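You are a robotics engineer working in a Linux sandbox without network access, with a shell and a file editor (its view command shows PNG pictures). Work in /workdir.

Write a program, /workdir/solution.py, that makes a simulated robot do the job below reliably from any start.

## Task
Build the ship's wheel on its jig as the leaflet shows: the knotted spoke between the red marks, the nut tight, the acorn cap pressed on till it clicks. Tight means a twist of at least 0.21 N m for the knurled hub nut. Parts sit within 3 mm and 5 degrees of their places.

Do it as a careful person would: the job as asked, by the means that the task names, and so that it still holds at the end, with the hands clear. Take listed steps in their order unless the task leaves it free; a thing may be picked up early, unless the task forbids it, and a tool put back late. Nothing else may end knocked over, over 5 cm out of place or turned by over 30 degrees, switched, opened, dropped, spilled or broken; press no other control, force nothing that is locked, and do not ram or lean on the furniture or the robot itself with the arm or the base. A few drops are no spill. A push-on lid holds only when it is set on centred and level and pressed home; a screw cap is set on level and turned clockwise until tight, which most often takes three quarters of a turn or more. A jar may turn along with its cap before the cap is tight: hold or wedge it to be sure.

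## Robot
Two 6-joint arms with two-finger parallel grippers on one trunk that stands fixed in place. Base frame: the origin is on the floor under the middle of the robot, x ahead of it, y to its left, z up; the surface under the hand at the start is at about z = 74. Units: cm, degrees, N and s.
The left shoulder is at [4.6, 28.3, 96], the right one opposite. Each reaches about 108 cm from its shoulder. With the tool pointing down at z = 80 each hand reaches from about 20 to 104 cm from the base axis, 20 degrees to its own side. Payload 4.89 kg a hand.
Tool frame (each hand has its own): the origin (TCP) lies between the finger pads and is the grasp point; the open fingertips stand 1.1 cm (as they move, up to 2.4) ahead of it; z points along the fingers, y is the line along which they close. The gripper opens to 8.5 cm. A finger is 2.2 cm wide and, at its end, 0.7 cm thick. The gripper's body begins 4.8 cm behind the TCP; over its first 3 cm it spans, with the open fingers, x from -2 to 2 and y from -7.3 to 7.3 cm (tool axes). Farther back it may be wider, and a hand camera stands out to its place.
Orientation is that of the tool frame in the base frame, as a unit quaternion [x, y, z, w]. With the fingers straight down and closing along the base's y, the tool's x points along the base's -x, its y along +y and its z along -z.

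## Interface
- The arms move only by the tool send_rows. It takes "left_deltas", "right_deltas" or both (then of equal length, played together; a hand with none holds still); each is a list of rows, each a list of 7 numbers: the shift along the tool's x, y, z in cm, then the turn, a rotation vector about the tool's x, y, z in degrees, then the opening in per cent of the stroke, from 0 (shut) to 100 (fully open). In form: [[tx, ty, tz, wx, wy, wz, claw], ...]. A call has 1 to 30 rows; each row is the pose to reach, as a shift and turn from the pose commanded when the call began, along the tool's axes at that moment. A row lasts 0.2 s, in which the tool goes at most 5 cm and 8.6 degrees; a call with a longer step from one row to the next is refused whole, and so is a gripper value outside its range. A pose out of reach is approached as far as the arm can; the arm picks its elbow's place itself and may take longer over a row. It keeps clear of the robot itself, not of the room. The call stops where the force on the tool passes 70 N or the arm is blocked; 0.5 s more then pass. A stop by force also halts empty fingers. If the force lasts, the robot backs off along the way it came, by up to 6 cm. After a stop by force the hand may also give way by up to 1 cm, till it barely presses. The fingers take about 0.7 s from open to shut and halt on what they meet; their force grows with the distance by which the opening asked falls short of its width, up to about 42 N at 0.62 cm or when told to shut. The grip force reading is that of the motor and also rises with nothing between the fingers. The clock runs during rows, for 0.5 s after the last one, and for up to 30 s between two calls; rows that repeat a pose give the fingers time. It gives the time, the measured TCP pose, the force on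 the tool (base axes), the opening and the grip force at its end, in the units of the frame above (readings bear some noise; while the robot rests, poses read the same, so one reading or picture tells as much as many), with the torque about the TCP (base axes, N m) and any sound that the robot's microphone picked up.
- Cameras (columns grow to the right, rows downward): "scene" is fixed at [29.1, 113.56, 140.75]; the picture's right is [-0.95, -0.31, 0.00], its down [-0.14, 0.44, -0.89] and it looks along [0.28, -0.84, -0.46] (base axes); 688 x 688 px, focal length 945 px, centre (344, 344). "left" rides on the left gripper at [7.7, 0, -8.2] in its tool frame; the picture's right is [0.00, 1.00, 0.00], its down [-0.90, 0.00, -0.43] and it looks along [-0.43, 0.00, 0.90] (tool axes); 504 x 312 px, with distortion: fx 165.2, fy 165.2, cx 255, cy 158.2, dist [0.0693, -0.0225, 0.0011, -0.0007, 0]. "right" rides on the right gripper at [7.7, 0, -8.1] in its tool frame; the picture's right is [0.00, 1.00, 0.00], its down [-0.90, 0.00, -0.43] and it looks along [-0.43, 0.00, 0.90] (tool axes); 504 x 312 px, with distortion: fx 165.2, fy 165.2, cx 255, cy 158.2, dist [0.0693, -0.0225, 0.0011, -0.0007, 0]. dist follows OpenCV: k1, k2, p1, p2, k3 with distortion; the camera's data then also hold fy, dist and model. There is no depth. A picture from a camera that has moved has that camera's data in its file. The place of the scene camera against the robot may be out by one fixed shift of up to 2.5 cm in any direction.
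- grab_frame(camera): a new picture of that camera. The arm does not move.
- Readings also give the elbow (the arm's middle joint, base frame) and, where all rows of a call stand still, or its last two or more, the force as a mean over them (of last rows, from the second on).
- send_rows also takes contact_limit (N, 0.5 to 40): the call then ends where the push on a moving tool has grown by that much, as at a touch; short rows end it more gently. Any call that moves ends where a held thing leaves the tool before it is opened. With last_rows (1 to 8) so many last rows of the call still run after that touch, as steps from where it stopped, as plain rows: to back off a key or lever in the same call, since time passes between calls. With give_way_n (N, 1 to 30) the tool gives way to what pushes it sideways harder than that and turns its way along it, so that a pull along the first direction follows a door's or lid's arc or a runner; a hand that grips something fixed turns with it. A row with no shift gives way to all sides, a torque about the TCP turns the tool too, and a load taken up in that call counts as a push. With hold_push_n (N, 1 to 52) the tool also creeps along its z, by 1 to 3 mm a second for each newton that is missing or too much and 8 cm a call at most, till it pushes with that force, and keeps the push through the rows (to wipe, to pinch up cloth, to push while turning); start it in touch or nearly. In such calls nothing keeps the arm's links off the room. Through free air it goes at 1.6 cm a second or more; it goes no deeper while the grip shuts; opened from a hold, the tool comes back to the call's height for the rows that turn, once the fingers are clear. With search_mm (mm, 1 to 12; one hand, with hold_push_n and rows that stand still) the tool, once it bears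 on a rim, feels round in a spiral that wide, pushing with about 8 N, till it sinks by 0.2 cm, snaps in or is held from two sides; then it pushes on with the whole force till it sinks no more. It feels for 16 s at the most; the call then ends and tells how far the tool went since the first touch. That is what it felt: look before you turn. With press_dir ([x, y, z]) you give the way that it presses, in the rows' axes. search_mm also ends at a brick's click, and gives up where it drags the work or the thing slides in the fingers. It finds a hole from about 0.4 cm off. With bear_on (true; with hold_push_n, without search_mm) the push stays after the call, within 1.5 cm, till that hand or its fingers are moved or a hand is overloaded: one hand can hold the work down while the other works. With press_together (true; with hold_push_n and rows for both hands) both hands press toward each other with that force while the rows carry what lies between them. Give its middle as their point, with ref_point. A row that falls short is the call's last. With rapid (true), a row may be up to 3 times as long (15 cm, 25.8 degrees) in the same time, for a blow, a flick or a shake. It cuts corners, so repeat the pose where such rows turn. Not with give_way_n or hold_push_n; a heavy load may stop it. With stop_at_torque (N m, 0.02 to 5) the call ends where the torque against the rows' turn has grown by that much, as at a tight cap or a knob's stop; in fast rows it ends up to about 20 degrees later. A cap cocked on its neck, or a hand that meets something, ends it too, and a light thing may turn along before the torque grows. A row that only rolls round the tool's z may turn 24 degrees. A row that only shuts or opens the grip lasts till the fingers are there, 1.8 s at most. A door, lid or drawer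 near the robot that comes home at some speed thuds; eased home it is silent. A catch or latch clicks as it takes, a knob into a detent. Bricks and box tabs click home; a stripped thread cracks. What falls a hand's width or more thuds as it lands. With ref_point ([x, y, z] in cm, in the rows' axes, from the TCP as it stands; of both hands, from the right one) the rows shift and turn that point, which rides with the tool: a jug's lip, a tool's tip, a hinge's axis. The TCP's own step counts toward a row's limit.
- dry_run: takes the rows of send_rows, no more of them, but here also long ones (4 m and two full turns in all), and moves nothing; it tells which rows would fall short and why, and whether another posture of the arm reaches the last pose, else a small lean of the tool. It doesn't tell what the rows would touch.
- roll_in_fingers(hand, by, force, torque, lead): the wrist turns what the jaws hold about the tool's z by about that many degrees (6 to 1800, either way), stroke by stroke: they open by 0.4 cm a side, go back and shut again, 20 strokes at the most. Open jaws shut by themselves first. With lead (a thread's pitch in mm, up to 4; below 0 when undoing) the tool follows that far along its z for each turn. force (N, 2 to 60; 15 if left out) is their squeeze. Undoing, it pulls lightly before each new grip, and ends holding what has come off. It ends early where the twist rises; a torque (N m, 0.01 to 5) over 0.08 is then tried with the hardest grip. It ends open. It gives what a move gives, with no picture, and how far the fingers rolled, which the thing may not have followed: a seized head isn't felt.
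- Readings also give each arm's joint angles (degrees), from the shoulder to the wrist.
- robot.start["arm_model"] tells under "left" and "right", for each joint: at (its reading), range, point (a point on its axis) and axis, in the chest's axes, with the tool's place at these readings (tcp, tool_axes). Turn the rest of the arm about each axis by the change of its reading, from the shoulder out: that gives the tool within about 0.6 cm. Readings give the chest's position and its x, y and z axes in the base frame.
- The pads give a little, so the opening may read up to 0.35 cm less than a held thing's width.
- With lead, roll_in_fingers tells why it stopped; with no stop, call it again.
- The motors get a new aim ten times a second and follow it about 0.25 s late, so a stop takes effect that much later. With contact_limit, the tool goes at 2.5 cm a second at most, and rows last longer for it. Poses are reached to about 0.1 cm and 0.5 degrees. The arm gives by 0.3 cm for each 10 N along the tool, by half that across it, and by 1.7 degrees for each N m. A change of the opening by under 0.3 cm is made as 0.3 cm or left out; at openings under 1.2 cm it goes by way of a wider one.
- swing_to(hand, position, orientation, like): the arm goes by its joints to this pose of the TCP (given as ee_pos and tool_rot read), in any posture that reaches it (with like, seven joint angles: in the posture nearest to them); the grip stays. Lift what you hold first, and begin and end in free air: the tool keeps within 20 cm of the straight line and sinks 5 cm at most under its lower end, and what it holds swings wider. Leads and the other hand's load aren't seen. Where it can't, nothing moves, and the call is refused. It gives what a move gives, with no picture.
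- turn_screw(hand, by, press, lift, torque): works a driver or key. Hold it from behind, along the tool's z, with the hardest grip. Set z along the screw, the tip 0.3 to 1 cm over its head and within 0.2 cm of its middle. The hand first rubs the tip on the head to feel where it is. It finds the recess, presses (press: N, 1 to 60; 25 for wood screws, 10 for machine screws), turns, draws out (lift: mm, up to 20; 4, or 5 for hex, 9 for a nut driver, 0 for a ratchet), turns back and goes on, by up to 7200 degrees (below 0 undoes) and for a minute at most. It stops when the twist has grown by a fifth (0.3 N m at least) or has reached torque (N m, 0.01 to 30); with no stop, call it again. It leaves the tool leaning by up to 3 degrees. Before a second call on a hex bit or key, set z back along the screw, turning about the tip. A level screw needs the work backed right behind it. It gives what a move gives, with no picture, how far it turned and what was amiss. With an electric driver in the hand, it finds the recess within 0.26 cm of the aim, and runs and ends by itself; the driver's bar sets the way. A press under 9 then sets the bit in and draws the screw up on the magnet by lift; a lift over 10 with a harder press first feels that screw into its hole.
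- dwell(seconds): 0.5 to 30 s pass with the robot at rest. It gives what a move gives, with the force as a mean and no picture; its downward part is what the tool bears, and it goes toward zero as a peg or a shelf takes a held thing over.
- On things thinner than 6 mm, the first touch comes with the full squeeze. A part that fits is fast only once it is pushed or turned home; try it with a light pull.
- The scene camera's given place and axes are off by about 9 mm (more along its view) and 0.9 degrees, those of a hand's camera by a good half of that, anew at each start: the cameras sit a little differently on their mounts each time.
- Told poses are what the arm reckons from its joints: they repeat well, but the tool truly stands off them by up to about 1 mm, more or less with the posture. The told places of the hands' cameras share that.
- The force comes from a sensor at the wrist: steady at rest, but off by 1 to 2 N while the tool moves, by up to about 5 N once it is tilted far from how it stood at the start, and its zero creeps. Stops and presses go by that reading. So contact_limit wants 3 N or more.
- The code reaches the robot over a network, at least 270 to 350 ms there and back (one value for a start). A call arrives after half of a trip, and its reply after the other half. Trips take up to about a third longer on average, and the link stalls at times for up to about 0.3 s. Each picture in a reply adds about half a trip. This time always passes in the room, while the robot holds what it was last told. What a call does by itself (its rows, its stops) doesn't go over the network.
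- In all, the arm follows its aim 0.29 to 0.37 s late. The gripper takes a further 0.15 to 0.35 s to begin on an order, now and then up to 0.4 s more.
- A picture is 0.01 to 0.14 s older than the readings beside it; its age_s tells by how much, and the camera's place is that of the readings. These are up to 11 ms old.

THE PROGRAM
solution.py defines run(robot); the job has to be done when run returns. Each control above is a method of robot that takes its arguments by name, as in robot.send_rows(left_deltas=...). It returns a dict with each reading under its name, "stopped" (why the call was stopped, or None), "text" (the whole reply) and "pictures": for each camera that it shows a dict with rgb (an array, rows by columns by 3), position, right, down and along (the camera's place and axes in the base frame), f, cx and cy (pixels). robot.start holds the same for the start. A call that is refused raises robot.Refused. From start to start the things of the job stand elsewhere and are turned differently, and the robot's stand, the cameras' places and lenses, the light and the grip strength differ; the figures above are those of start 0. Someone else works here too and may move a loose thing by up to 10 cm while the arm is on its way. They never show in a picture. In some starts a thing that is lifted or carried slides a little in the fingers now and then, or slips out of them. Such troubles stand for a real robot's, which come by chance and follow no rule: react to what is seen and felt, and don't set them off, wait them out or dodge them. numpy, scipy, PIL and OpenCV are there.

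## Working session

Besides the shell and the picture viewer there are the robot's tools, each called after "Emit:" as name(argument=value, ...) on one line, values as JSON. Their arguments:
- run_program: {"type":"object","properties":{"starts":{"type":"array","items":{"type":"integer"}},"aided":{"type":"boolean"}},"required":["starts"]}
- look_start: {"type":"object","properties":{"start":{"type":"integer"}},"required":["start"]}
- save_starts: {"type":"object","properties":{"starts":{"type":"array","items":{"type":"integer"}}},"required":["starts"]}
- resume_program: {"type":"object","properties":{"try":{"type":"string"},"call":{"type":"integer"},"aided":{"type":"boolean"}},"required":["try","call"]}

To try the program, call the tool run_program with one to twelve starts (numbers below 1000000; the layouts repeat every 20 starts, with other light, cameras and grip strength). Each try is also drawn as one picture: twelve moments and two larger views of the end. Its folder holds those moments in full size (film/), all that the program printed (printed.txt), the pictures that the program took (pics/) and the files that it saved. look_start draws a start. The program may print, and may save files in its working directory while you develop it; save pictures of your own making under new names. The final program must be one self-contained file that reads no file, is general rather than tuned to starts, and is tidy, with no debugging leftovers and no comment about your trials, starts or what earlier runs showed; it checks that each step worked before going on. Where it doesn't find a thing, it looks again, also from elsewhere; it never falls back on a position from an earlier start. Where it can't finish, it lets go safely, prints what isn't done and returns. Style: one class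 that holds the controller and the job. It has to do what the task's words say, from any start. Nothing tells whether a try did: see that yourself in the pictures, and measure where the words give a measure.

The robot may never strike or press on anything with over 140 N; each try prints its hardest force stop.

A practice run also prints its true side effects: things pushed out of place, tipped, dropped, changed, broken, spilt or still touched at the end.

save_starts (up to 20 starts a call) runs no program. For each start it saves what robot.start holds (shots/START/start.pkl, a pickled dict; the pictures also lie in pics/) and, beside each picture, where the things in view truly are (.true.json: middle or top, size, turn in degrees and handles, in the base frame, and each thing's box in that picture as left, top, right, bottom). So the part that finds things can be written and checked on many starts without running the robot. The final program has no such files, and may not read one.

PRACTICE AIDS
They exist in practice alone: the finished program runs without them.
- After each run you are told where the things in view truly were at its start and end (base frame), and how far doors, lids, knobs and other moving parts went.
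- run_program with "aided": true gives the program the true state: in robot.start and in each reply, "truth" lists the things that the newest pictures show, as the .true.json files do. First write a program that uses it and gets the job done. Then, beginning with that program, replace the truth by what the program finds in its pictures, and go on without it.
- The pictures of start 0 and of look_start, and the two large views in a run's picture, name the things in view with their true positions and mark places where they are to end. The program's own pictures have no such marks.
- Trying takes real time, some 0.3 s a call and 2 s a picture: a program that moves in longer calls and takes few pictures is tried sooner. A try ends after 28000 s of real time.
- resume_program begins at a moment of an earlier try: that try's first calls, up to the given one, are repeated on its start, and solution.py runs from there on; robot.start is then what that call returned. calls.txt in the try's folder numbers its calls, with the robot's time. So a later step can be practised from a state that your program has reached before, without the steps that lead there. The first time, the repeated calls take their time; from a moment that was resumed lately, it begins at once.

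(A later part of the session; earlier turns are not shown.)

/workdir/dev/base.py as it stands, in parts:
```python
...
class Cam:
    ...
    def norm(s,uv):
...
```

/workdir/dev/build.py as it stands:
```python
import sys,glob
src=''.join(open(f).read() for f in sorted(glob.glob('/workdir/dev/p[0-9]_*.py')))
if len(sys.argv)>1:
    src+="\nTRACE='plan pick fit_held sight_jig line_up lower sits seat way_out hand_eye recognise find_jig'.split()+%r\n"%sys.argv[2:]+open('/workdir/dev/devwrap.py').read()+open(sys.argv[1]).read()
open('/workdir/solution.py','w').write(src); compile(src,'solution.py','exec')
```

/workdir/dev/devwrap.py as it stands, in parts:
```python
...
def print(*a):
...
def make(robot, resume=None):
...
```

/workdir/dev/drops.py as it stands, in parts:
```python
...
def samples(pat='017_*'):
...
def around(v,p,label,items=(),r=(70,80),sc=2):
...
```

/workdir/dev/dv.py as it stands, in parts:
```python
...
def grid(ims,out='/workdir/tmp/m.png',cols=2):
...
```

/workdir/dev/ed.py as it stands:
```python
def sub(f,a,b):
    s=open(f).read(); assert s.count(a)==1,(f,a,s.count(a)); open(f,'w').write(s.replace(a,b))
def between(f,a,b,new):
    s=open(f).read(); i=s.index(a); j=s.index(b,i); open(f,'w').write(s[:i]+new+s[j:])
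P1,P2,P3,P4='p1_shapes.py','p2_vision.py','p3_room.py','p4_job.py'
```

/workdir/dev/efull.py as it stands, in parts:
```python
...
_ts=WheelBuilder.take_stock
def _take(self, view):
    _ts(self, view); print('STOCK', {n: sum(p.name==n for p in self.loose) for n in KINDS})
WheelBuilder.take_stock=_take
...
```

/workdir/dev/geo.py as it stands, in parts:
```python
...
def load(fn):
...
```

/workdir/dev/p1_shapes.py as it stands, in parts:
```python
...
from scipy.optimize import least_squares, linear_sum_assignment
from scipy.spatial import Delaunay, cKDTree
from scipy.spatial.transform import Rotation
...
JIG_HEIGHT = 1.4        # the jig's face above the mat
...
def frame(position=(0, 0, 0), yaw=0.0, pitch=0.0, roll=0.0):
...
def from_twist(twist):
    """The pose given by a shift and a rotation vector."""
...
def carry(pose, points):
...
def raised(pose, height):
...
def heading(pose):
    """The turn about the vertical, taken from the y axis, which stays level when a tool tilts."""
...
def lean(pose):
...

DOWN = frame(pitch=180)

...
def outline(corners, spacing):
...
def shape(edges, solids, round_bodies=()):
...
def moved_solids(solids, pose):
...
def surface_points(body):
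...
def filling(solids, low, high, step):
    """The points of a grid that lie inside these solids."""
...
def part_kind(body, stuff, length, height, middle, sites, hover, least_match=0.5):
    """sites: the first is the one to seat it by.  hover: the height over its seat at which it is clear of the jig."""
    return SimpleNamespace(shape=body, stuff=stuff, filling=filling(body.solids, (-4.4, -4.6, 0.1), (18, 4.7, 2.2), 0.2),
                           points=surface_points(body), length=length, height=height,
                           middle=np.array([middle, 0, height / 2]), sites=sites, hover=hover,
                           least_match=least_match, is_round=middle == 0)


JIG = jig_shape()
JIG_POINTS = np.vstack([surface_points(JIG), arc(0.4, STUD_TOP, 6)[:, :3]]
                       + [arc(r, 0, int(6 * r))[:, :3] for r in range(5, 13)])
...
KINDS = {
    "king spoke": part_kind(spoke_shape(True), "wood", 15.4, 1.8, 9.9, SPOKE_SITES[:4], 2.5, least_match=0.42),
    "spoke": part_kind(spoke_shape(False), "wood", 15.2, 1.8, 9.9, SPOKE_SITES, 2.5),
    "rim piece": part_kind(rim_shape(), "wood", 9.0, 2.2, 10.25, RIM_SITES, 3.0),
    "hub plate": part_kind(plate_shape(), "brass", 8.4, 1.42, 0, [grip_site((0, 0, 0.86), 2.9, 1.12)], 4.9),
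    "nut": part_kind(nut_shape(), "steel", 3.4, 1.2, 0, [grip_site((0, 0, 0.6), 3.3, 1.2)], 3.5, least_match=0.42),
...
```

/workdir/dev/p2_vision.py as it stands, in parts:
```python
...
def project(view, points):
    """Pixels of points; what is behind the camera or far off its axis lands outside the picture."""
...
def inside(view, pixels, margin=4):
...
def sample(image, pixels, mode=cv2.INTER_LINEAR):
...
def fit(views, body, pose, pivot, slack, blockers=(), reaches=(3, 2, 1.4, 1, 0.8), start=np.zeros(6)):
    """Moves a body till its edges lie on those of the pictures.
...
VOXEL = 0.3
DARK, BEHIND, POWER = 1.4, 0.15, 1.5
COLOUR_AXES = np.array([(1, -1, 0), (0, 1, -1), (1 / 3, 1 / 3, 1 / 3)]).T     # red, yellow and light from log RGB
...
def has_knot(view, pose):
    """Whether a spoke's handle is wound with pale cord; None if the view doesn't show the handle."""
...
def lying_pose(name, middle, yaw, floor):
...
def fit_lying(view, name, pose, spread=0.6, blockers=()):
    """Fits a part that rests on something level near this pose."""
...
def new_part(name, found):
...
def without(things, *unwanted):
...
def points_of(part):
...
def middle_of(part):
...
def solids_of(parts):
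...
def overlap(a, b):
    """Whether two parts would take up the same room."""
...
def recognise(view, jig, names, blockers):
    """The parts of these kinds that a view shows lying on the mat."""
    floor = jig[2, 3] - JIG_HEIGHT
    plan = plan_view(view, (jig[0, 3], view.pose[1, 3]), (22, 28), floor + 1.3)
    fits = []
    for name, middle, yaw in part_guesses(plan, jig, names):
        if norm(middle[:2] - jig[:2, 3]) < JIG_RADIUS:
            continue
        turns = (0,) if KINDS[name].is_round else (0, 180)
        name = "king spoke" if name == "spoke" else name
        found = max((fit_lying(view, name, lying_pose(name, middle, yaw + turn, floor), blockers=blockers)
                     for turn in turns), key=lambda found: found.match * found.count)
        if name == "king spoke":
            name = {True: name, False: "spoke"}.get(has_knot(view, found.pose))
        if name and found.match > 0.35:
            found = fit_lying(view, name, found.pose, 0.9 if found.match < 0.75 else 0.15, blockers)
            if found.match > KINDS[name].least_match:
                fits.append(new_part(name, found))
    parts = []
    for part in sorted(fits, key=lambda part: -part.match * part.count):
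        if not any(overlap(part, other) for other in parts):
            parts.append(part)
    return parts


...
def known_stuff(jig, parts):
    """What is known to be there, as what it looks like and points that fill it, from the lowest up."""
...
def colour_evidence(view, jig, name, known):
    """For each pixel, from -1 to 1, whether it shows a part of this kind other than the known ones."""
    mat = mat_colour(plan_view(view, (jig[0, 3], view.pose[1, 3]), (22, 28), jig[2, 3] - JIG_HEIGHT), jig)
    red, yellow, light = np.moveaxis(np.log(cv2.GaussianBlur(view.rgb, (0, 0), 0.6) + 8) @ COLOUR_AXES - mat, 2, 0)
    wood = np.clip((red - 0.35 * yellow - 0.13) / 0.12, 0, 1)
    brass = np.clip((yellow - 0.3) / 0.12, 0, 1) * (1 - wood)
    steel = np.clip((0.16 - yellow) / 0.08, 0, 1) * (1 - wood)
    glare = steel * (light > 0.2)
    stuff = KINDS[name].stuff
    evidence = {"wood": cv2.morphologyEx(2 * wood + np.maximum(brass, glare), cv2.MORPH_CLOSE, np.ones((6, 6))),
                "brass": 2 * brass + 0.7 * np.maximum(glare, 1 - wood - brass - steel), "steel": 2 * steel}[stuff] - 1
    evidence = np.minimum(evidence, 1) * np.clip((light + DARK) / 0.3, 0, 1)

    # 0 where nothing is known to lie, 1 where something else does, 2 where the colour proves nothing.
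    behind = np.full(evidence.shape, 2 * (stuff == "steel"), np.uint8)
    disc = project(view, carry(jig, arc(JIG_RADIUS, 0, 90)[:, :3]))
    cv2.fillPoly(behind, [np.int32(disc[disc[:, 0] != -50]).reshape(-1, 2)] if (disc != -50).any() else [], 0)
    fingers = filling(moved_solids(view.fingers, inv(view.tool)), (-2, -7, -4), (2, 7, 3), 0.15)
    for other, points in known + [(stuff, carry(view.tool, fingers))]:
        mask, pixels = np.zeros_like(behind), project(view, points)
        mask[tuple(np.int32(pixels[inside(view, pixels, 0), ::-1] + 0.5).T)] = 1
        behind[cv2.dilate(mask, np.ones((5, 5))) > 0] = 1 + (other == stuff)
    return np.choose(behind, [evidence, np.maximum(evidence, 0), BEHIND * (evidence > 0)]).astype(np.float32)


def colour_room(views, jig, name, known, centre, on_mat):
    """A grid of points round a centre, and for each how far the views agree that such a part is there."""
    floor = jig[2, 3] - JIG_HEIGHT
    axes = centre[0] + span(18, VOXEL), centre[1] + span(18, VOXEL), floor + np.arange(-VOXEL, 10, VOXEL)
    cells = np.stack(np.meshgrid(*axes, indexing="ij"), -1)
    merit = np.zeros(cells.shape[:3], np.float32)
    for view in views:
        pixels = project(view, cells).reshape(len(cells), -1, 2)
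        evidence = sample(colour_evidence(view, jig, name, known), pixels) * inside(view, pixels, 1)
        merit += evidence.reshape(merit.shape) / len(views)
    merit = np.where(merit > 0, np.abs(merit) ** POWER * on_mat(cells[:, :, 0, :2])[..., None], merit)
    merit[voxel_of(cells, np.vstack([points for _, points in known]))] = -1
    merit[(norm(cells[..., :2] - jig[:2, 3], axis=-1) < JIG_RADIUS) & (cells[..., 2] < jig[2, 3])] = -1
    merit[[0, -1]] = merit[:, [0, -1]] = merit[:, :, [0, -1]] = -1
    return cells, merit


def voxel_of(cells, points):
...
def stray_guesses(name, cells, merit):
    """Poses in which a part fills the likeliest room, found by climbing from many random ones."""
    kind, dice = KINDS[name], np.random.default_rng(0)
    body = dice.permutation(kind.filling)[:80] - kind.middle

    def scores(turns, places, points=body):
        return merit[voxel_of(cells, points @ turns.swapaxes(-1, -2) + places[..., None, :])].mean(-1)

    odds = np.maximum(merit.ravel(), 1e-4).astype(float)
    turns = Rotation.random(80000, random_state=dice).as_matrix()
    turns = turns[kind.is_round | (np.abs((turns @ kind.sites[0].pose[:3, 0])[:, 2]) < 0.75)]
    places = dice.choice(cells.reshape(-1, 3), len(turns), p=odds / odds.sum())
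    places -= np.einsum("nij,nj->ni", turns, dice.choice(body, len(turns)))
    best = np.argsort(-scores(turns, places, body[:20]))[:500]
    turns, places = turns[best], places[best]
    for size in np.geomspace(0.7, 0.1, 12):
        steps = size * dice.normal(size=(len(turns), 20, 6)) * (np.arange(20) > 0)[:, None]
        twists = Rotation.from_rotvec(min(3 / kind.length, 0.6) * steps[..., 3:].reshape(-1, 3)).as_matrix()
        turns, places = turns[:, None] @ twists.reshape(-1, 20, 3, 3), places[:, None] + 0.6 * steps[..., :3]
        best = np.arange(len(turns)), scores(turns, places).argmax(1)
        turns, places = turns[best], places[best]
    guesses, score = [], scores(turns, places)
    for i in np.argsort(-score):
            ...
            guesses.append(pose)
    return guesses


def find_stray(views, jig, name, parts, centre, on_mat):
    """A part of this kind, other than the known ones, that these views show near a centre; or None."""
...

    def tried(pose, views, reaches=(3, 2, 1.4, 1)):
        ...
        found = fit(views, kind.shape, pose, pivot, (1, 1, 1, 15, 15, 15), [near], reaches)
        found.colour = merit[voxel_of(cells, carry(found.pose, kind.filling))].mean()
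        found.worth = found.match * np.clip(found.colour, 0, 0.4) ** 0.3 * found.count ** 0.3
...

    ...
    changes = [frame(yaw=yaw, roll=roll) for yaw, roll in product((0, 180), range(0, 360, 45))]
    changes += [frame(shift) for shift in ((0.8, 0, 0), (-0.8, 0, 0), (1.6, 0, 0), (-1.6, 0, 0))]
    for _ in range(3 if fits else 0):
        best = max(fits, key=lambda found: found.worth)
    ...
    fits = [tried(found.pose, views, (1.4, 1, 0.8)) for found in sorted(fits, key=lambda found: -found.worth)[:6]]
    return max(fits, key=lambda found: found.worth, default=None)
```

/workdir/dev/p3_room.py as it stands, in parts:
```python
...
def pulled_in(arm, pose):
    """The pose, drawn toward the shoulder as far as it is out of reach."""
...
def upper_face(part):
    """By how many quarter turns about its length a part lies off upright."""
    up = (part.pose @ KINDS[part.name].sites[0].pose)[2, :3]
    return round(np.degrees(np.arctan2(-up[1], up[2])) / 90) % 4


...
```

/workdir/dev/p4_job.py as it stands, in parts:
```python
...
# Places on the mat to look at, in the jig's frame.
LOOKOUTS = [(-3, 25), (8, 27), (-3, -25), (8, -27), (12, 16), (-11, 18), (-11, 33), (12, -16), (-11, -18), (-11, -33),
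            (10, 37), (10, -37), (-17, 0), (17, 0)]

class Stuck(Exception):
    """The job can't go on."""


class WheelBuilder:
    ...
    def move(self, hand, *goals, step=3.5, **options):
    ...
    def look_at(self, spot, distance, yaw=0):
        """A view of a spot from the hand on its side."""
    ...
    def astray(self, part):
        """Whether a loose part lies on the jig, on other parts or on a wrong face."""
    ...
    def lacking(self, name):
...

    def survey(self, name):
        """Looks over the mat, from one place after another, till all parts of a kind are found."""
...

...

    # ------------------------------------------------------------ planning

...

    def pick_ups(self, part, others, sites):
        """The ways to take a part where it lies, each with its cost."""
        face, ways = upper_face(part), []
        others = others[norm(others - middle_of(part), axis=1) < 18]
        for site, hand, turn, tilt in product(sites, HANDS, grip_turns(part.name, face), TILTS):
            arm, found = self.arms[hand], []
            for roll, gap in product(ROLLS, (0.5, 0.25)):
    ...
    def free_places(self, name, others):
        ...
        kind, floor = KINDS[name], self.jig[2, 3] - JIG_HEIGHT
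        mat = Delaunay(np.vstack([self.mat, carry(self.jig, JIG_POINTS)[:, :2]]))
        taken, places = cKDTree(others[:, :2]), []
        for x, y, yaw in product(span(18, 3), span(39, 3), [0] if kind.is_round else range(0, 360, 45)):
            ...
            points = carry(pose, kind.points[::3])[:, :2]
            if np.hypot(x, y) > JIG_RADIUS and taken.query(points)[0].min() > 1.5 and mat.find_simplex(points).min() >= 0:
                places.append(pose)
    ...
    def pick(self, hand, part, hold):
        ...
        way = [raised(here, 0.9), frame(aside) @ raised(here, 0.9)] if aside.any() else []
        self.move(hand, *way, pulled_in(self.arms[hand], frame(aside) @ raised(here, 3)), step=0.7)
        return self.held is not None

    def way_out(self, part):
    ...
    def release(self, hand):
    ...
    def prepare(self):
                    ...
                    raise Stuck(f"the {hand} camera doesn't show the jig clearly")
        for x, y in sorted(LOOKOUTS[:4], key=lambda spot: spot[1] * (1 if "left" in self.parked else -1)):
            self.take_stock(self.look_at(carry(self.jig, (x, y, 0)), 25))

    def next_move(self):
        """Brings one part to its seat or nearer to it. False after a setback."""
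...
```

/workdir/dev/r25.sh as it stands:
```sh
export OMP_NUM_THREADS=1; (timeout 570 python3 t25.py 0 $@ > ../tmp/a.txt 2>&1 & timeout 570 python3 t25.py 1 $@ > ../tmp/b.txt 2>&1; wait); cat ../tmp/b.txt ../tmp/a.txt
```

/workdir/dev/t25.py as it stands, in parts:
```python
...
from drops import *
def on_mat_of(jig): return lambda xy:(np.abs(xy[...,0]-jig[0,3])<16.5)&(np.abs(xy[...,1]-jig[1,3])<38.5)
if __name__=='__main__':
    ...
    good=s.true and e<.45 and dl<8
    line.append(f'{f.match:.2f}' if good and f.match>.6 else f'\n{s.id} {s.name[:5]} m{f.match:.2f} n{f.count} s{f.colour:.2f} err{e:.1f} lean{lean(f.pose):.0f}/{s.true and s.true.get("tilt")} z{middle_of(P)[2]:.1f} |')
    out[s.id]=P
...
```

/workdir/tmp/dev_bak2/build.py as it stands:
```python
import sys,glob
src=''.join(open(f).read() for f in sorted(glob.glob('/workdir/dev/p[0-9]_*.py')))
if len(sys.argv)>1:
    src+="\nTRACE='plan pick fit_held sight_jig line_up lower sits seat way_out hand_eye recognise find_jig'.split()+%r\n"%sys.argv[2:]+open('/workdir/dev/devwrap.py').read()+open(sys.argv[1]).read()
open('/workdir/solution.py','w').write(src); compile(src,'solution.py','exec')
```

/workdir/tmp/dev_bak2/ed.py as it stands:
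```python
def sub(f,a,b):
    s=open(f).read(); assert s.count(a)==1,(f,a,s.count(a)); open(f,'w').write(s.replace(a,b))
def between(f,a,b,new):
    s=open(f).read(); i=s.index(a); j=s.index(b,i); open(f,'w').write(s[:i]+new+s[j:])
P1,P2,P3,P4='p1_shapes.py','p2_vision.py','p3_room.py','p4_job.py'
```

```bash
cd /workdir/dev; cat > t27.py <<'E'
from t25 import *
S={s.id:s for s in samples('017_start3004')}; ims=[]
for id,true in (('3004.0',None),('3004.5',None)):
    s=S[id]; real=[p for p in s.built+s.loose if not hasattr(p,'fake')]; kind=KINDS[s.name]
    known=known_stuff(s.jig,real); cells,merit=colour_room(s.views,s.jig,s.name,known,s.last,on_mat_of(s.jig))
    G=stray_guesses(s.name,cells,merit); print(len(G))
    for g in G[:14]:
        f=fit(s.views[:3],kind.shape,g,frame(carry(g,kind.middle)),(1,1,1,15,15,15),[moved_solids(JIG.solids,s.jig)]+solids_of(real),(3,2,1.4,1))
        print(carry(g,kind.middle),'%.0f %.2f'%(lean(g),merit[voxel_of(cells,carry(g,kind.filling))].mean()),'->',carry(f.pose,kind.middle),'%.0f m%.2f'%(lean(f.pose),f.match))
    p=np.array(s.true['centre']) if s.true else np.r_[s.last[:2],78]
    for v in s.views[:4]:
        ims.append(around(v,p,s.id,[(kind.shape,G[0],(0,255,0))]))
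        w=SimpleNamespace(**vars(v)); w.rgb=np.dstack([105+105*colour_evidence(v,s.jig,s.name,known)]*3); ims.append(around(w,p,''))
grid([cv2.resize(i,None,fx=.75,fy=.75,interpolation=cv2.INTER_AREA) for i in ims],cols=8)
E
rm -f ../tmp/m.png; python3 t27.py
```

```text
100
[83.81  1.25 78.48] 113 0.67 -> [84.11  1.39 78.56] 120 m0.25
[83.76  0.86 78.47] 79 0.69 -> [83.75  0.94 78.24] 79 m0.27
[83.69  0.59 78.69] 97 0.68 -> [83.84  0.75 78.99] 113 m0.27
[83.67  0.25 78.81] 122 0.67 -> [83.73  0.35 78.87] 126 m0.28
[83.86  0.92 78.37] 50 0.70 -> [84.    0.95 78.49] 52 m0.21
[84.14  0.99 78.18] 67 0.63 -> [84.42  0.94 77.99] 65 m0.33
[83.77  0.2  78.39] 138 0.65 -> [83.67  0.16 78.87] 138 m0.26
[83.81  1.   78.26] 108 0.67 -> [84.04  1.14 78.52] 113 m0.28
[83.71  1.03 78.79] 124 0.69 -> [83.49  0.96 78.98] 118 m0.31
[83.63  0.4  78.97] 143 0.69 -> [83.18  0.55 79.48] 145 m0.29
[83.62  0.51 78.84] 74 0.72 -> [83.31  0.51 79.43] 79 m0.32
[84.11  1.1  77.63] 107 0.60 -> [84.23  1.   77.88] 111 m0.26
[84.11  0.19 78.14] 86 0.65 -> [83.99  0.08 78.23] 85 m0.31
[84.    0.38 77.98] 141 0.67 -> [83.94  0.69 78.19] 143 m0.23
100
[ 81.83 -23.09  76.38] 119 0.18 -> [ 81.31 -22.32  77.31] 107 m0.19
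[ 82.56 -22.34  76.62] 111 0.17 -> [ 83.1  -22.2   76.01] 95 m0.15
[ 81.94 -22.92  76.47] 63 0.18 -> [ 83.16 -23.01  75.99] 51 m0.25
[ 82.86 -21.94  76.85] 68 0.15 -> [ 83.59 -21.96  76.24] 78 m0.26
[ 81.78 -22.46  76.96] 116 0.18 -> [ 81.43 -22.26  77.41] 111 m0.20
[ 81.7  -23.32  76.35] 39 0.14 -> [ 81.7  -23.48  76.03] 50 m0.23
[ 81.28 -23.43  76.63] 62 0.17 -> [ 82.05 -23.43  76.28] 64 m0.18
[ 81.63 -23.85  76.55] 137 0.12 -> [ 82.11 -24.47  75.69] 135 m0.28
[ 81.87 -22.44  77.04] 68 0.18 -> [ 82.06 -22.63  77.  ] 63 m0.17
[ 82.21 -22.27  76.32] 51 0.15 -> [ 82.87 -23.37  75.17] 42 m0.10
[ 81.33 -23.02  77.09] 32 0.13 -> [ 81.45 -23.56  76.34] 49 m0.25
[ 81.35 -23.52  76.99] 114 0.17 -> [ 81.97 -24.03  76.18] 102 m0.17
[ 83.33 -22.12  76.28] 113 0.12 -> [ 83.95 -22.05  75.95] 105 m0.17
[ 81.97 -22.13  77.52] 113 0.15 -> [ 82.46 -22.7   76.88] 117 m0.20
```

View /workdir/tmp/m.png

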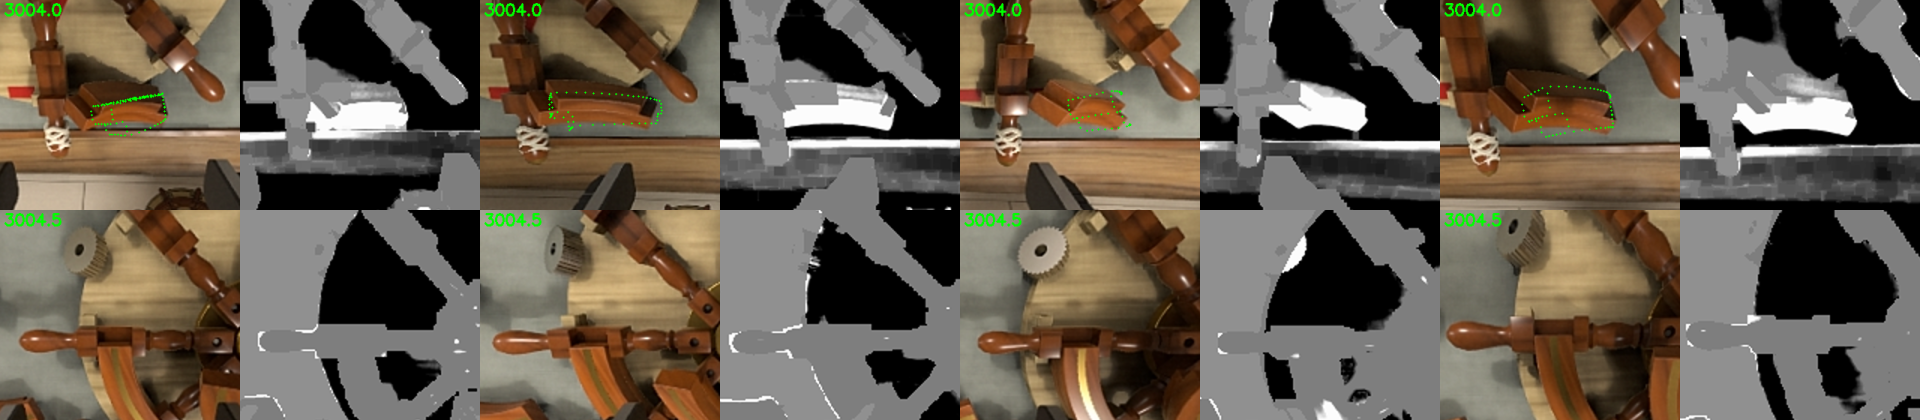

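```bash
cd /workdir/dev; cat > /tmp/e.py <<'E'
from ed import *
between(P2,'    steel = np.clip((0.16','    fingers = filling(','''    grey = np.clip((0.16 - yellow) / 0.08, 0, 1) * (1 - wood)
    glare, lit = grey * (light > 0.2), np.clip((light + DARK) / 0.3, 0, 1)
    stuff = KINDS[name].stuff
    if stuff == "wood":
        evidence = lit * (cv2.morphologyEx(2 * wood + np.maximum(brass, glare), cv2.MORPH_CLOSE, np.ones((6, 6))) - 1)
    elif stuff == "brass":
        evidence = lit * (2 * brass + 0.7 * np.maximum(glare, 1 - wood - brass - grey) - 1)
    else:       # steel mirrors what is round it, so the nut is told by its dark hole
        evidence = (cv2.morphologyEx(light, cv2.MORPH_BLACKHAT, np.ones((13, 13))) - 0.4) * (1 - cv2.blur(wood, (15, 15)))

    # 0 where nothing is known to lie, 1 where something else does, 2 where the colour proves nothing.
    behind = np.zeros(evidence.shape, np.uint8)
''')
sub(P2,'''    body = dice.permutation(kind.filling)[:80] - kind.middle
''','''    body = dice.permutation(kind.telltale)[:80] - kind.middle
''')
sub(P2,'''    turns = turns[kind.is_round | (np.abs((turns @ kind.sites[0].pose[:3, 0])[:, 2]) < 0.75)]
''','''    if name != "cap":
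        turns = turns[turns[:, 2, 2] > 0.6 if kind.is_round else np.abs(turns[:, 2] @ kind.sites[0].pose[:3, 0]) < 0.75]
''')
sub(P2,'carry(found.pose, kind.filling))].mean()','carry(found.pose, kind.telltale))].mean()')
sub(P2,'''    changes += [frame(shift) for shift in ((0.8, 0, 0), (-0.8, 0, 0), (1.6, 0, 0), (-1.6, 0, 0))]
''','''    changes += [from_twist(twist) for twist in np.random.default_rng(0).normal(0, (0.8, 0.4, 0.4, 25, 8, 5), (30, 6))]
''')
sub(P2,'for _ in range(3 if fits else 0):','for _ in range(4 if fits else 0):')
sub(P2,'DARK, BEHIND, POWER = 1.4,','DARK, BEHIND, POWER = 1.8,')
sub(P1,'''    return SimpleNamespace(shape=body, stuff=stuff, filling=filling(body.solids, (-4.4, -4.6, 0.1), (18, 4.7, 2.2), 0.2),
                           points=surface_points(body), length''','''    inner = filling(body.solids, (-4.4, -4.6, 0.1), (18, 4.7, 2.2), 0.2)
    telltale = inner[norm(inner - (0, 0, height), axis=1) < 0.35] if stuff == "steel" else inner
    return SimpleNamespace(shape=body, stuff=stuff, filling=inner, telltale=telltale, points=surface_points(body),
                           length''')
E
PYTHONPATH=. python3 /tmp/e.py; bash r25.sh; bash r25.sh V=1234
```

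```text
0.63 0.75 0.79 0.72 
3000.4 hub p m0.60 n133 s0.90 err-1.0 lean33/None z78.0 | 0.78 0.73 0.78 0.71 
3001.4 cap m0.48 n42 s0.28 err-1.0 lean168/None z79.9 | 
3001.5 nut m0.68 n82 s0.64 err-1.0 lean1/None z75.7 | 
3001.6 hub p m0.71 n142 s0.90 err-1.0 lean1/None z75.9 | 0.75 0.70 0.73 0.80 
3007.4 cap m0.87 n37 s0.60 err-1.0 lean2/None z76.1 | 0.68 0.68 0.68 0.68 0.75 93s
0.81 0.76 0.82 0.81 
3004.4 cap m0.76 n34 s0.54 err-1.0 lean87/None z76.1 | 
3004.5 nut m0.72 n79 s0.52 err-1.0 lean41/None z76.5 | 
3004.6 hub p m0.72 n142 s0.87 err-1.0 lean0/None z75.8 | 0.76 0.74 0.65 0.76 
3005.4 cap m0.63 n38 s0.39 err-1.0 lean71/None z76.0 | 
3005.5 nut m0.55 n83 s0.69 err-1.0 lean1/None z75.6 | 
3005.6 hub p m0.61 n142 s0.92 err-1.0 lean1/None z75.7 | 0.69 0.72 0.68 0.67 0.66 
3011.5 cap m0.73 n37 s0.43 err-1.0 lean3/None z76.0 | 0.76 0.74 0.73 0.77 0.70 
3018.5 cap m0.40 n25 s0.26 err-1.0 lean113/None z79.7 | 108s
0.64 0.76 0.79 0.71 
3000.4 hub p m0.63 n133 s0.88 err-1.0 lean33/None z78.0 | 0.77 
3001.1 rim p m0.49 n100 s0.31 err1.6 lean10/9 z80.2 | 0.79 0.70 
3001.4 cap m0.72 n35 s0.32 err-1.0 lean78/None z80.1 | 
3001.5 nut m0.68 n82 s0.82 err-1.0 lean1/None z75.7 | 
3001.6 hub p m0.71 n143 s0.89 err-1.0 lean1/None z75.9 | 0.75 0.69 0.73 0.80 
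3007.4 cap m0.90 n37 s0.62 err-1.0 lean2/None z76.1 | 0.67 0.68 0.67 0.69 0.76 95s
0.81 0.74 0.80 0.82 
3004.4 cap m0.75 n33 s0.55 err-1.0 lean87/None z76.1 | 
3004.5 nut m0.73 n77 s0.36 err-1.0 lean41/None z76.5 | 
3004.6 hub p m0.71 n142 s0.86 err-1.0 lean1/None z75.9 | 0.75 0.74 0.65 0.77 
3005.4 cap m0.65 n37 s0.42 err-1.0 lean69/None z76.0 | 
3005.5 nut m0.57 n83 s0.62 err-1.0 lean8/None z75.6 | 
3005.6 hub p m0.62 n142 s0.92 err-1.0 lean1/None z75.7 | 0.68 0.72 0.67 0.69 0.63 
3011.5 cap m0.74 n37 s0.54 err-1.0 lean1/None z76.1 | 0.75 0.73 0.73 0.77 0.71 
3018.5 cap m0.42 n25 s0.20 err-1.0 lean23/None z80.1 | 112s
```

```bash
cd /workdir/dev; bash r25.sh > /dev/null; cat > t28.py <<'E'
from t25 import *
F={}
for k in (0,1): F.update(pickle.load(open(f'/workdir/tmp/found{k}.pkl','rb')))
for s in samples():
    if (s.id[:4] in ('3000','3001','3007','3009'))!=int(sys.argv[1]): continue
    real=[p for p in s.built+s.loose if not hasattr(p,'fake')]+[F[i] for i in F if i[:4]==s.id[:4] and i<=s.id]
    f=find_stray(s.views,s.jig,s.name,real,s.last,on_mat_of(s.jig)) if int(s.id[-1])%2==0 else None
    P=F[s.id]; ms=[]
    if norm(middle_of(P)[:2]-s.jig[:2,3])>13.5:
      for v in s.views:
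        R=[p for p in recognise(v,s.jig,{s.name},[moved_solids(JIG.solids,s.jig)]+solids_of(s.built)) if norm(middle_of(p)-middle_of(P))<3]
        ms+= ['%s%.2f'%(p.name[0],p.match) for p in R]
    if ms or f and f.match>.42: print(s.id,s.name[:5],'lean%.0f z%.1f'%(lean(P.pose),middle_of(P)[2]),*ms,'| false',f and '%.2f %.2f d%.1f'%(f.match,f.colour,norm(middle_of(P)-middle_of(new_part(s.name,f)))))
E
export OMP_NUM_THREADS=1; (timeout 400 python3 t28.py 0 > ../tmp/a.txt 2>&1 & timeout 400 python3 t28.py 1 > ../tmp/b.txt 2>&1; wait); cat ../tmp/b.txt ../tmp/a.txt
```

```text
3000.2 rim p lean4 z76.3 r0.73 r0.73 r0.71 r0.76 r0.87 | false 0.23 0.06 d2.5
3001.0 rim p lean89 z77.3 | false 0.42 0.01 d21.3
3001.2 rim p lean1 z76.2 r0.77 r0.87 r0.78 r0.80 r0.81 | false 0.27 -0.08 d10.8
3001.3 rim p lean176 z76.4 r0.51 r0.56 | false None
3001.5 nut lean1 z75.7 n0.68 n0.65 n0.70 n0.51 n0.77 | false None
3001.6 hub p lean1 z75.9 h0.76 h0.75 h0.72 h0.76 h0.73 | false 0.18 -0.07 d13.6
3007.3 rim p lean11 z76.9 r0.59 r0.59 | false None
3007.4 cap lean2 z76.1 c0.78 c0.90 c0.86 c0.84 c0.88 | false 0.22 0.07 d17.9
3009.1 spoke lean13 z77.5 s0.51 | false None
3004.0 rim p lean105 z78.1 r0.52 | false 0.33 0.04 d14.8
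3004.3 rim p lean90 z76.6 r0.51 | false None
3004.4 cap lean87 z76.1 c0.66 c0.61 c0.68 | false 0.46 0.22 d15.8
3004.5 nut lean41 z76.5 n0.47 n0.48 | false None
3004.6 hub p lean0 z75.8 h0.77 h0.73 h0.74 h0.77 h0.73 | false 0.23 0.02 d13.5
3005.3 rim p lean41 z77.7 r0.60 | false None
3005.4 cap lean71 z76.0 c0.55 c0.65 c0.59 | false 0.36 0.06 d24.5
3005.5 nut lean1 z75.6 n0.44 n0.57 n0.57 n0.45 n0.68 | false None
3005.6 hub p lean1 z75.7 h0.58 h0.62 h0.56 h0.58 h0.65 | false 0.19 0.01 d14.3
3011.1 spoke lean91 z76.1 s0.51 | false None
3011.5 cap lean3 z76.0 c0.53 c0.75 c0.67 c0.72 c0.68 | false None
3018.1 spoke lean179 z75.9 s0.65 s0.61 s0.60 s0.56 s0.64 | false None
3018.2 spoke lean1 z75.9 s0.77 s0.75 s0.70 s0.70 s0.81 | false 0.26 0.03 d12.2
```

```bash
cd /workdir/dev; cat > /tmp/e.py <<'E'
from ed import *
sub(P2,'DARK, BEHIND, POWER = 1.8, 0.15, 1.5\n','')
sub(P2,'(light + DARK)','(light + 1.8)'); sub(P2,'BEHIND * (evidence','0.15 * (evidence'); sub(P2,'** POWER','** 1.5')
sub(P2,'''    merit = np.zeros(cells.shape[:3], np.float32)
    for view in views:
        pixels = project(view, cells).reshape(len(cells), -1, 2)
        evidence = sample(colour_evidence(view, jig, name, known), pixels) * inside(view, pixels, 1)
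        merit += evidence.reshape(merit.shape) / len(views)
''','''    votes = voters = 0
    for view in views:
        pixels = project(view, cells).reshape(len(cells), -1, 2)
        shown = inside(view, pixels, 1)
        votes, voters = votes + sample(colour_evidence(view, jig, name, known), pixels) * shown, voters + shown
    merit = (votes / np.maximum(voters, 3)).reshape(cells.shape[:3])
''')
sub(P2,'''    return max(fits, key=lambda found: found.worth, default=None)
''','''    best = max(fits, key=lambda found: found.worth, default=None)
    if best is None or best.match < kind.least_match + 0.02 or best.colour < 0.12:
        return None
    if name == "king spoke":
        knots = [has_knot(view, best.pose) for view in views]
        name = name if knots.count(True) >= knots.count(False) else "spoke"
    best.pose = at_rest(name, best.pose, jig[2, 3] - JIG_HEIGHT)
    return new_part(name, best)


def at_rest(name, pose, floor):
    """A measured pose, set level if it is nearly so on the mat; a round part is spun till its x axis is level."""
    kind = KINDS[name]
    middle, angle = carry(pose, kind.middle), lean(pose)
    if angle < (15 if kind.is_round else 5) and middle[2] < floor + kind.height / 2 + 0.35:
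        return lying_pose(name, middle, heading(pose), floor)
    if not kind.is_round:
        return pose
    toppled = name == "cap" and abs(angle - 90) < 35
    return frame(middle, np.degrees(np.arctan2(pose[0, 2], -pose[1, 2])), 0, 90 if toppled else angle) @ frame(-kind.middle)
''')
between(P4,'    def survey(','    # ------------------------------------------------------------ planning','''    def on_mat(self, places):
        """Whether these places are within the outline of all that was seen on the mat."""
        return Delaunay(np.vstack([self.mat, carry(self.jig, JIG_POINTS)[:, :2]])).find_simplex(places) >= 0

    def survey(self, name):
        """Looks for missing parts of a kind from several sides: where one was last seen, then all over the mat."""
        spots = list(carry(self.jig, [(0, 0, 0), (0, 27, 0), (0, -27, 0)]))
        if self.last_seen is not None:
            last = np.r_[self.last_seen[:2], self.jig[2, 3]]
            spots = [last] + sorted(spots, key=lambda spot: norm(spot - last))
        for spot in spots:
            if not self.lacking(name):
                return
            views = [self.look_at(spot + (x, y, 0), 21) for x, y in ((0, 0), (0, 10), (0, -10), (7, 0), (-7, 0))]
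            for view in views:
                self.take_stock(view, set(KINDS) - {name})
            for _ in range(3):
                part = self.lacking(name) and find_stray(views, self.jig, name, self.built + self.loose, spot,
                                                         lambda places: self.on_mat(places, 2))
                if not part:
                    break
                self.loose = [other for other in self.loose if not same_place(part, other)] + [part]
            for view in views * self.lacking(name):
                self.take_stock(view, {name})

    def take_stock(self, view, names):
        """Brings the list of loose parts up to date with what a view shows lying upright on the mat."""
        assembly = [moved_solids(self.assembly().solids, self.jig)]
        for part in self.loose:
            found = fit_lying(view, part.name, part.pose, 0.3, assembly + solids_of(without(self.loose, part)))
            if found.count > 0.6 * part.count and found.match < 0.35:
                self.loose = without(self.loose, part)
        for part in recognise(view, self.jig, names & {name for _, name, _ in self.open_seats}, assembly):
            rivals = [other for other in self.loose if overlap(part, other)]
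            if part.name in names and all(part.match * part.count > other.match * other.count
                                          and not self.astray(other) for other in rivals):
                self.loose = without(self.loose, *rivals) + [part]
                self.mat = np.vstack([self.mat, points_of(part)[::4, :2]])

''')
sub(P4,'''    def on_mat(self, places):
        """Whether these places are within the outline of all that was seen on the mat."""
        return Delaunay(np.vstack([self.mat, carry(self.jig, JIG_POINTS)[:, :2]])).find_simplex(places) >= 0
''','''    def mat_outline(self):
        """The lines that bound all that was seen on the mat, as rows of a normal and an offset."""
        return ConvexHull(np.vstack([self.mat, carry(self.jig, JIG_POINTS)[:, :2]])).equations
''')
sub(P4,'''spot,
                                                         lambda places: self.on_mat(places, 2))''','''spot,
                                                         self.mat_outline())''')
sub(P4,'''        mat = Delaunay(np.vstack([self.mat, carry(self.jig, JIG_POINTS)[:, :2]]))
        taken, places = cKDTree(others[:, :2]), []''','''        mat, taken, places = self.mat_outline(), cKDTree(others[:, :2]), []''')
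sub(P4,'mat.find_simplex(points).min() >= 0','beyond(mat, points).max() < 0')
sub(P1,'import Delaunay, cKDTree','import ConvexHull, cKDTree')
sub(P1,'''DOWN = frame''','''def beyond(bounds, places):
    """How far places lie outside a convex outline."""
    return (places @ bounds[:, :2].T + bounds[:, 2]).max(-1)


DOWN = frame''')
s=open(P2).read(); s=s.replace('centre, on_mat)','centre, mat)').replace('on_mat(cells[:, :, 0, :2])[..., None]','(beyond(mat, cells[:, :, :1, :2]) < 3)'); open(P2,'w').write(s)
sub(P4,'''[other for other in self.loose if not same_place(part, other)] + [part]''','''[other for other in self.loose if norm(middle_of(other) - middle_of(part)) > 1] + [part]''')
sub(P4,'''        for x, y in sorted(LOOKOUTS[:4], key=lambda spot: spot[1] * (1 if "left" in self.parked else -1)):
            self.take_stock(self.look_at(carry(self.jig, (x, y, 0)), 25))''','''        for x, y in sorted(LOOKOUTS, key=lambda spot: spot[1] * (1 if "left" in self.parked else -1)):
            self.take_stock(self.look_at(carry(self.jig, (x, y, 0)), 25), set(KINDS))''')
between(P4,'LOOKOUTS = [','\n\nclass Stuck','LOOKOUTS = [(-3, 25), (8, 27), (-3, -25), (8, -27)]\n')
sub(P4,'''        self.move(hand, *way, pulled_in(self.arms[hand], frame(aside) @ raised(here, 3)), step=0.7)
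        return self.held is not None
''','''        way.append(pulled_in(self.arms[hand], frame(aside) @ raised(here, 3)))
        if self.move(hand, *way, step=0.5, contact_limit=14) and self.held:
            self.mishaps.append(goal[:2, 3])
            self.release(hand)
        return self.held is not None
''')
sub(P4,'''            if found.match > KINDS[name].least_match:
                self.loose.append(new_part(name, found))''','''            if found.match > 0.68:
                self.loose.append(new_part(name, found))''')
sub(P4,'''        face, ways = upper_face(part), []
''','''        face, ways = upper_face(part), []
        if face and part.name == "hub plate":
            return ways
''')
sub(P3,'''    return round(np.degrees(np.arctan2(-up[1], up[2])) / 90) % 4''','''    if part.name in ("hub plate", "nut") and lean(part.pose) < 70:
        return 0
    return round(np.degrees(np.arctan2(-up[1], up[2])) / 90) % 4''')
sub('devwrap.py','''def _take(self, view):
    _ts(self, view);''','''def _take(self, view, names):
    _ts(self, view, names);''')
sub('build.py',"way_out hand_eye recognise find_jig'","way_out hand_eye find_jig find_stray tip_over lay_down set_aside draw_out press_home'")
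sub('t25.py',"return lambda xy:(np.abs(xy[...,0]-jig[0,3])<16.5)&(np.abs(xy[...,1]-jig[1,3])<38.5)","return ConvexHull(np.array([(-15.5,38),(15.5,38),(15,-38),(-13.5,-38)])+jig[:2,3]).equations")
sub('t25.py',"s{f.colour:.2f} ","")
E
PYTHONPATH=. python3 /tmp/e.py; bash r25.sh; cat > eres.py <<'E'
def run(robot):
    b=make(robot,RESUME)
    try:
        for _ in range(MOVES):
            if b.open_seats: b.next_move()
    except Exception: print('Stopped',traceback.format_exc())
E
res() { (echo "RESUME=('$1',$2); MOVES=$3"; cat eres.py) > ../tmp/er.py; python3 build.py ../tmp/er.py; }; declare -f res > fn.sh; res 016_start2017 48 2
```

```text
Traceback (most recent call last):
  File "/workdir/dev/t25.py", line 13, in <module>
    f=find_stray([s.views[i] for i in VI],s.jig,s.name,real,s.last,on_mat_of(s.jig))
  File "/workdir/dev/p2_vision.py", line 530, in find_stray
    cells, merit = colour_room(views, jig, name, known_stuff(jig, parts), centre, mat)
                   ~~~~~~~~~~~^^^^^^^^^^^^^^^^^^^^^^^^^^^^^^^^^^^^^^^^^^^^^^^^^^^^^^^^
  File "/workdir/dev/p2_vision.py", line 479, in colour_room
    merit = np.where(merit > 0, np.abs(merit) ** 1.5 * (beyond(mat, cells[:, :, :1, :2]) < 3), merit)
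                                                        ~~~~~~^^^^^^^^^^^^^^^^^^^^^^^^^^
  File "/workdir/dev/p1_shapes.py", line 81, in beyond
    return (places @ bounds[:, :2].T + bounds[:, 2]).max(-1)
                     ~~~~~~^^^^^^^
TypeError: 'function' object is not subscriptable
Traceback (most recent call last):
  File "/workdir/dev/t25.py", line 13, in <module>
    f=find_stray([s.views[i] for i in VI],s.jig,s.name,real,s.last,on_mat_of(s.jig))
  File "/workdir/dev/p2_vision.py", line 530, in find_stray
    cells, merit = colour_room(views, jig, name, known_stuff(jig, parts), centre, mat)
                   ~~~~~~~~~~~^^^^^^^^^^^^^^^^^^^^^^^^^^^^^^^^^^^^^^^^^^^^^^^^^^^^^^^^
  File "/workdir/dev/p2_vision.py", line 479, in colour_room
    merit = np.where(merit > 0, np.abs(merit) ** 1.5 * (beyond(mat, cells[:, :, :1, :2]) < 3), merit)
                                                        ~~~~~~^^^^^^^^^^^^^^^^^^^^^^^^^^
  File "/workdir/dev/p1_shapes.py", line 81, in beyond
    return (places @ bounds[:, :2].T + bounds[:, 2]).max(-1)
                     ~~~~~~^^^^^^^
TypeError: 'function' object is not subscriptableTraceback (most recent call last):
  File "/tmp/e.py", line 123, in <module>
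    sub('devwrap.py','''def _take(self, view):
    ~~~^^^^^^^^^^^^^^^^^^^^^^^^^^^^^^^^^^^^^^^
        _ts(self, view);''','''def _take(self, view, names):
        ^^^^^^^^^^^^^^^^^^^^^^^^^^^^^^^^^^^^^^^^^^^^^^^^^^^^
        _ts(self, view, names);''')
        ^^^^^^^^^^^^^^^^^^^^^^^^^^^
  File "/workdir/dev/ed.py", line 2, in sub
    s=open(f).read(); assert s.count(a)==1,(f,a,s.count(a)); open(f,'w').write(s.replace(a,b))
                             ^^^^^^^^^^^^^
AssertionError: ('devwrap.py', 'def _take(self, view):\n    _ts(self, view);', 0)
```

Emit:
resume_program(try="016_start2017", call=48, aided=true)

```text
start 2017: the program ran to its end; ended at 128 s after 10 calls; force stops 0; side effects: none; picture: runs/018_start2017/film.png
truly, at the start (base frame, cm): knotted king spoke middle [73.0, -35.0, 76.1], turned -90.0 degrees; turned wheel spoke middle [70.8, 25.2, 76.1], turned 90.0 degrees; turned wheel spoke middle [75.7, 25.0, 76.1], turned 90.0 degrees; turned wheel spoke middle [80.6, 25.4, 76.1], turned 90.0 degrees; turned wheel spoke middle [85.5, 25.2, 76.1], turned 90.0 degrees; turned wheel spoke middle [90.4, 25.0, 76.1], turned 90.0 degrees; turned wheel spoke middle [95.3, 25.4, 76.1], turned 90.0 degrees; turned wheel spoke middle [100.2, 25.2, 76.1], turned 90.0 degrees; curved rim piece middle [98.7, -26.5, 76.3], turned 0.0 degrees; curved rim piece middle [98.7, -38.5, 76.3], turned 0.0 degrees; curved rim piece middle [92.5, -26.5, 76.3], turned 0.0 degrees; curved rim piece middle [92.5, -38.5, 76.3], turned 0.0 degrees; curved rim piece middle [86.3, -26.5, 76.3], turned 0.0 degrees; curved rim piece middle [86.3, -38.5, 76.3], turned 0.0 degrees; curved rim piece middle [80.1, -26.5, 76.3], turned 0.0 degrees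; curved rim piece middle [80.1, -38.5, 76.3], turned 0.0 degrees
truly, at the end (base frame, cm): knotted king spoke middle [71.8, -34.1, 76.2], turned -97.0 degrees; turned wheel spoke middle [70.8, 25.2, 76.1], turned 90.0 degrees; turned wheel spoke middle [75.7, 25.0, 76.1], turned 90.0 degrees; turned wheel spoke middle [80.6, 25.4, 76.1], turned 90.0 degrees; turned wheel spoke middle [85.5, 25.2, 76.1], turned 90.0 degrees; turned wheel spoke middle [90.4, 25.0, 76.1], turned 90.0 degrees; turned wheel spoke middle [95.3, 25.4, 76.1], turned 90.0 degrees; turned wheel spoke middle [100.2, 25.2, 76.1], turned 90.0 degrees; curved rim piece middle [98.7, -26.5, 76.3], turned 0.0 degrees; curved rim piece middle [98.7, -38.5, 76.3], turned 0.0 degrees; curved rim piece middle [92.5, -26.5, 76.3], turned 0.0 degrees; curved rim piece middle [92.5, -38.5, 76.3], turned 0.0 degrees; curved rim piece middle [86.3, -26.5, 76.3], turned 0.0 degrees; curved rim piece middle [86.3, -38.5, 76.3], turned 0.0 degrees; curved rim piece middle [80.1, -26.5, 76.3], turned 0.0 degrees; curved rim piece middle [80.1, -38.5, 76.3], turned 0.0 degrees
Stopped Traceback (most recent call last):
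  File "solution.py", line 1656, in run
    if b.open_seats: b.next_move()
                     ~~~~~~~~~~~^^
  File "solution.py", line 1560, in next_move
    move = self.plan()
  File "solution.py", line 1638, in g
    t = time.time(); r = f(*a, **k)
                         ~^^^^^^^^^
  File "solution.py", line 1338, in plan
    raise Stuck(f"no {name} can be brought to its seat")
<run_path>.Stuck: no king spoke can be brought to its seat
```

```bash
cd /workdir/dev; grep -n "take_stock\|_take\|_ts" devwrap.py; grep -n "TRACE=" build.py; grep -n "def on_mat_of" t25.py; grep -c "mat_outline" p4_job.py; grep -n "def survey\|def righting\|def tip_over\|def at_rest\|def beyond" p*.py; echo ---; cut -c1-230 ../runs/018_start2017/log.txt | head -30
```

```text
4:    src+="\nTRACE='plan pick fit_held sight_jig line_up lower sits seat way_out hand_eye recognise find_jig'.split()+%r\n"%sys.argv[2:]+open('/workdir/dev/devwrap.py').read()+open(sys.argv[1]).read()
3:def on_mat_of(jig): return lambda xy:(np.abs(xy[...,0]-jig[0,3])<16.5)&(np.abs(xy[...,1]-jig[1,3])<38.5)
3
p1_shapes.py:79:def beyond(bounds, places):
p2_vision.py:561:def at_rest(name, pose, floor):
p4_job.py:198:    def survey(self, name):
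p4_job.py:318:    def righting(self, part):
p4_job.py:469:    def tip_over(self, hand, target):
---
  #49 send_rows r n=9  [76.72, -35.05, 88.16] F [0.4, -0.1, 0.5] M [0.03, 0.05, 0.02] w 8.48 0.1 q7 -4.8 t 117.5  
  #50 grab_frame
  #51 send_rows r n=3  [76.69, -25.04, 88.09] F [0.3, -0.3, -0.2] M [0.07, 0.03, -0.01] w 8.48 0.0 q7 2.8 t 119.7  
  #52 grab_frame
  #53 send_rows r n=5  [76.71, -45.07, 88.15] F [0.0, 0.3, -0.2] M [-0.04, 0.02, 0.02] w 8.48 0.1 q7 -12.4 t 122.4  
  #54 grab_frame
  #55 send_rows r n=4  [83.7, -34.99, 88.14] F [0.4, -0.2, -0.1] M [0.04, 0.03, 0.01] w 8.48 0.2 q7 -4.7 t 125.0  
  #56 grab_frame
  #57 send_rows r n=4  [69.62, -35.05, 88.2] F [0.4, 0.1, 0.2] M [0.01, 0.05, 0.01] w 8.48 0.0 q7 -5.7 t 127.5  
  #58 grab_frame
recognise() -> ({name=rim piece pose=[76.07 -38.37 75.15 y-0.6 l0.2] match=0.82 count=110}, {name=rim piece pose=[82.23 -38.42 75.14 y-0.3 l0.2] match=0.81 count=108}, {name=rim piece pose=[69.91 -38.41 75.14 y-0.3 l0.2] match=0.7
recognise() -> ({name=rim piece pose=[76.07 -26.42 75.14 y-0.2 l0.1] match=0.85 count=117}, {name=rim piece pose=[69.93 -26.40 75.14 y-0.2 l0.2] match=0.88 count=108}, {name=rim piece pose=[82.22 -26.44 75.13 y-0.1 l0.2] match=0.7
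recognise() -> ({name=rim piece pose=[69.99 -26.58 75.16 y-0.4 l0.1] match=0.88 count=106}, {name=rim piece pose=[69.98 -38.34 75.14 y-1.0 l0.1] match=0.76 count=94}, {name=king spoke pose=[73.20 -24.22 75.15 y-98.1 l0.1] match=0.
recognise() -> ({name=rim piece pose=[88.46 -38.41 75.14 y-0.4 l0.2] match=0.79 count=118}, {name=rim piece pose=[82.28 -38.43 75.14 y-0.2 l0.1] match=0.83 count=110}, {name=rim piece pose=[76.12 -38.38 75.15 y-0.1 l0.2] match=0.8
recognise() -> ({name=rim piece pose=[69.84 -38.40 75.14 y-0.2 l0.1] match=0.82 count=111}, {name=rim piece pose=[76.00 -38.37 75.14 y-0.4 l0.2] match=0.78 count=95}, {name=king spoke pose=[72.98 -24.15 75.18 y-96.2 l0.1] match=0.
Stopped Traceback (most recent call last):
  File "solution.py", line 1656, in run
    if b.open_seats: b.next_move()
                     ~~~~~~~~~~~^^
  File "solution.py", line 1560, in next_move
    move = self.plan()
  File "solution.py", line 1638, in g
    t = time.time(); r = f(*a, **k)
                         ~^^^^^^^^^
  File "solution.py", line 1338, in plan
    raise Stuck(f"no {name} can be brought to its seat")
<run_path>.Stuck: no king spoke can be brought to its seat
```

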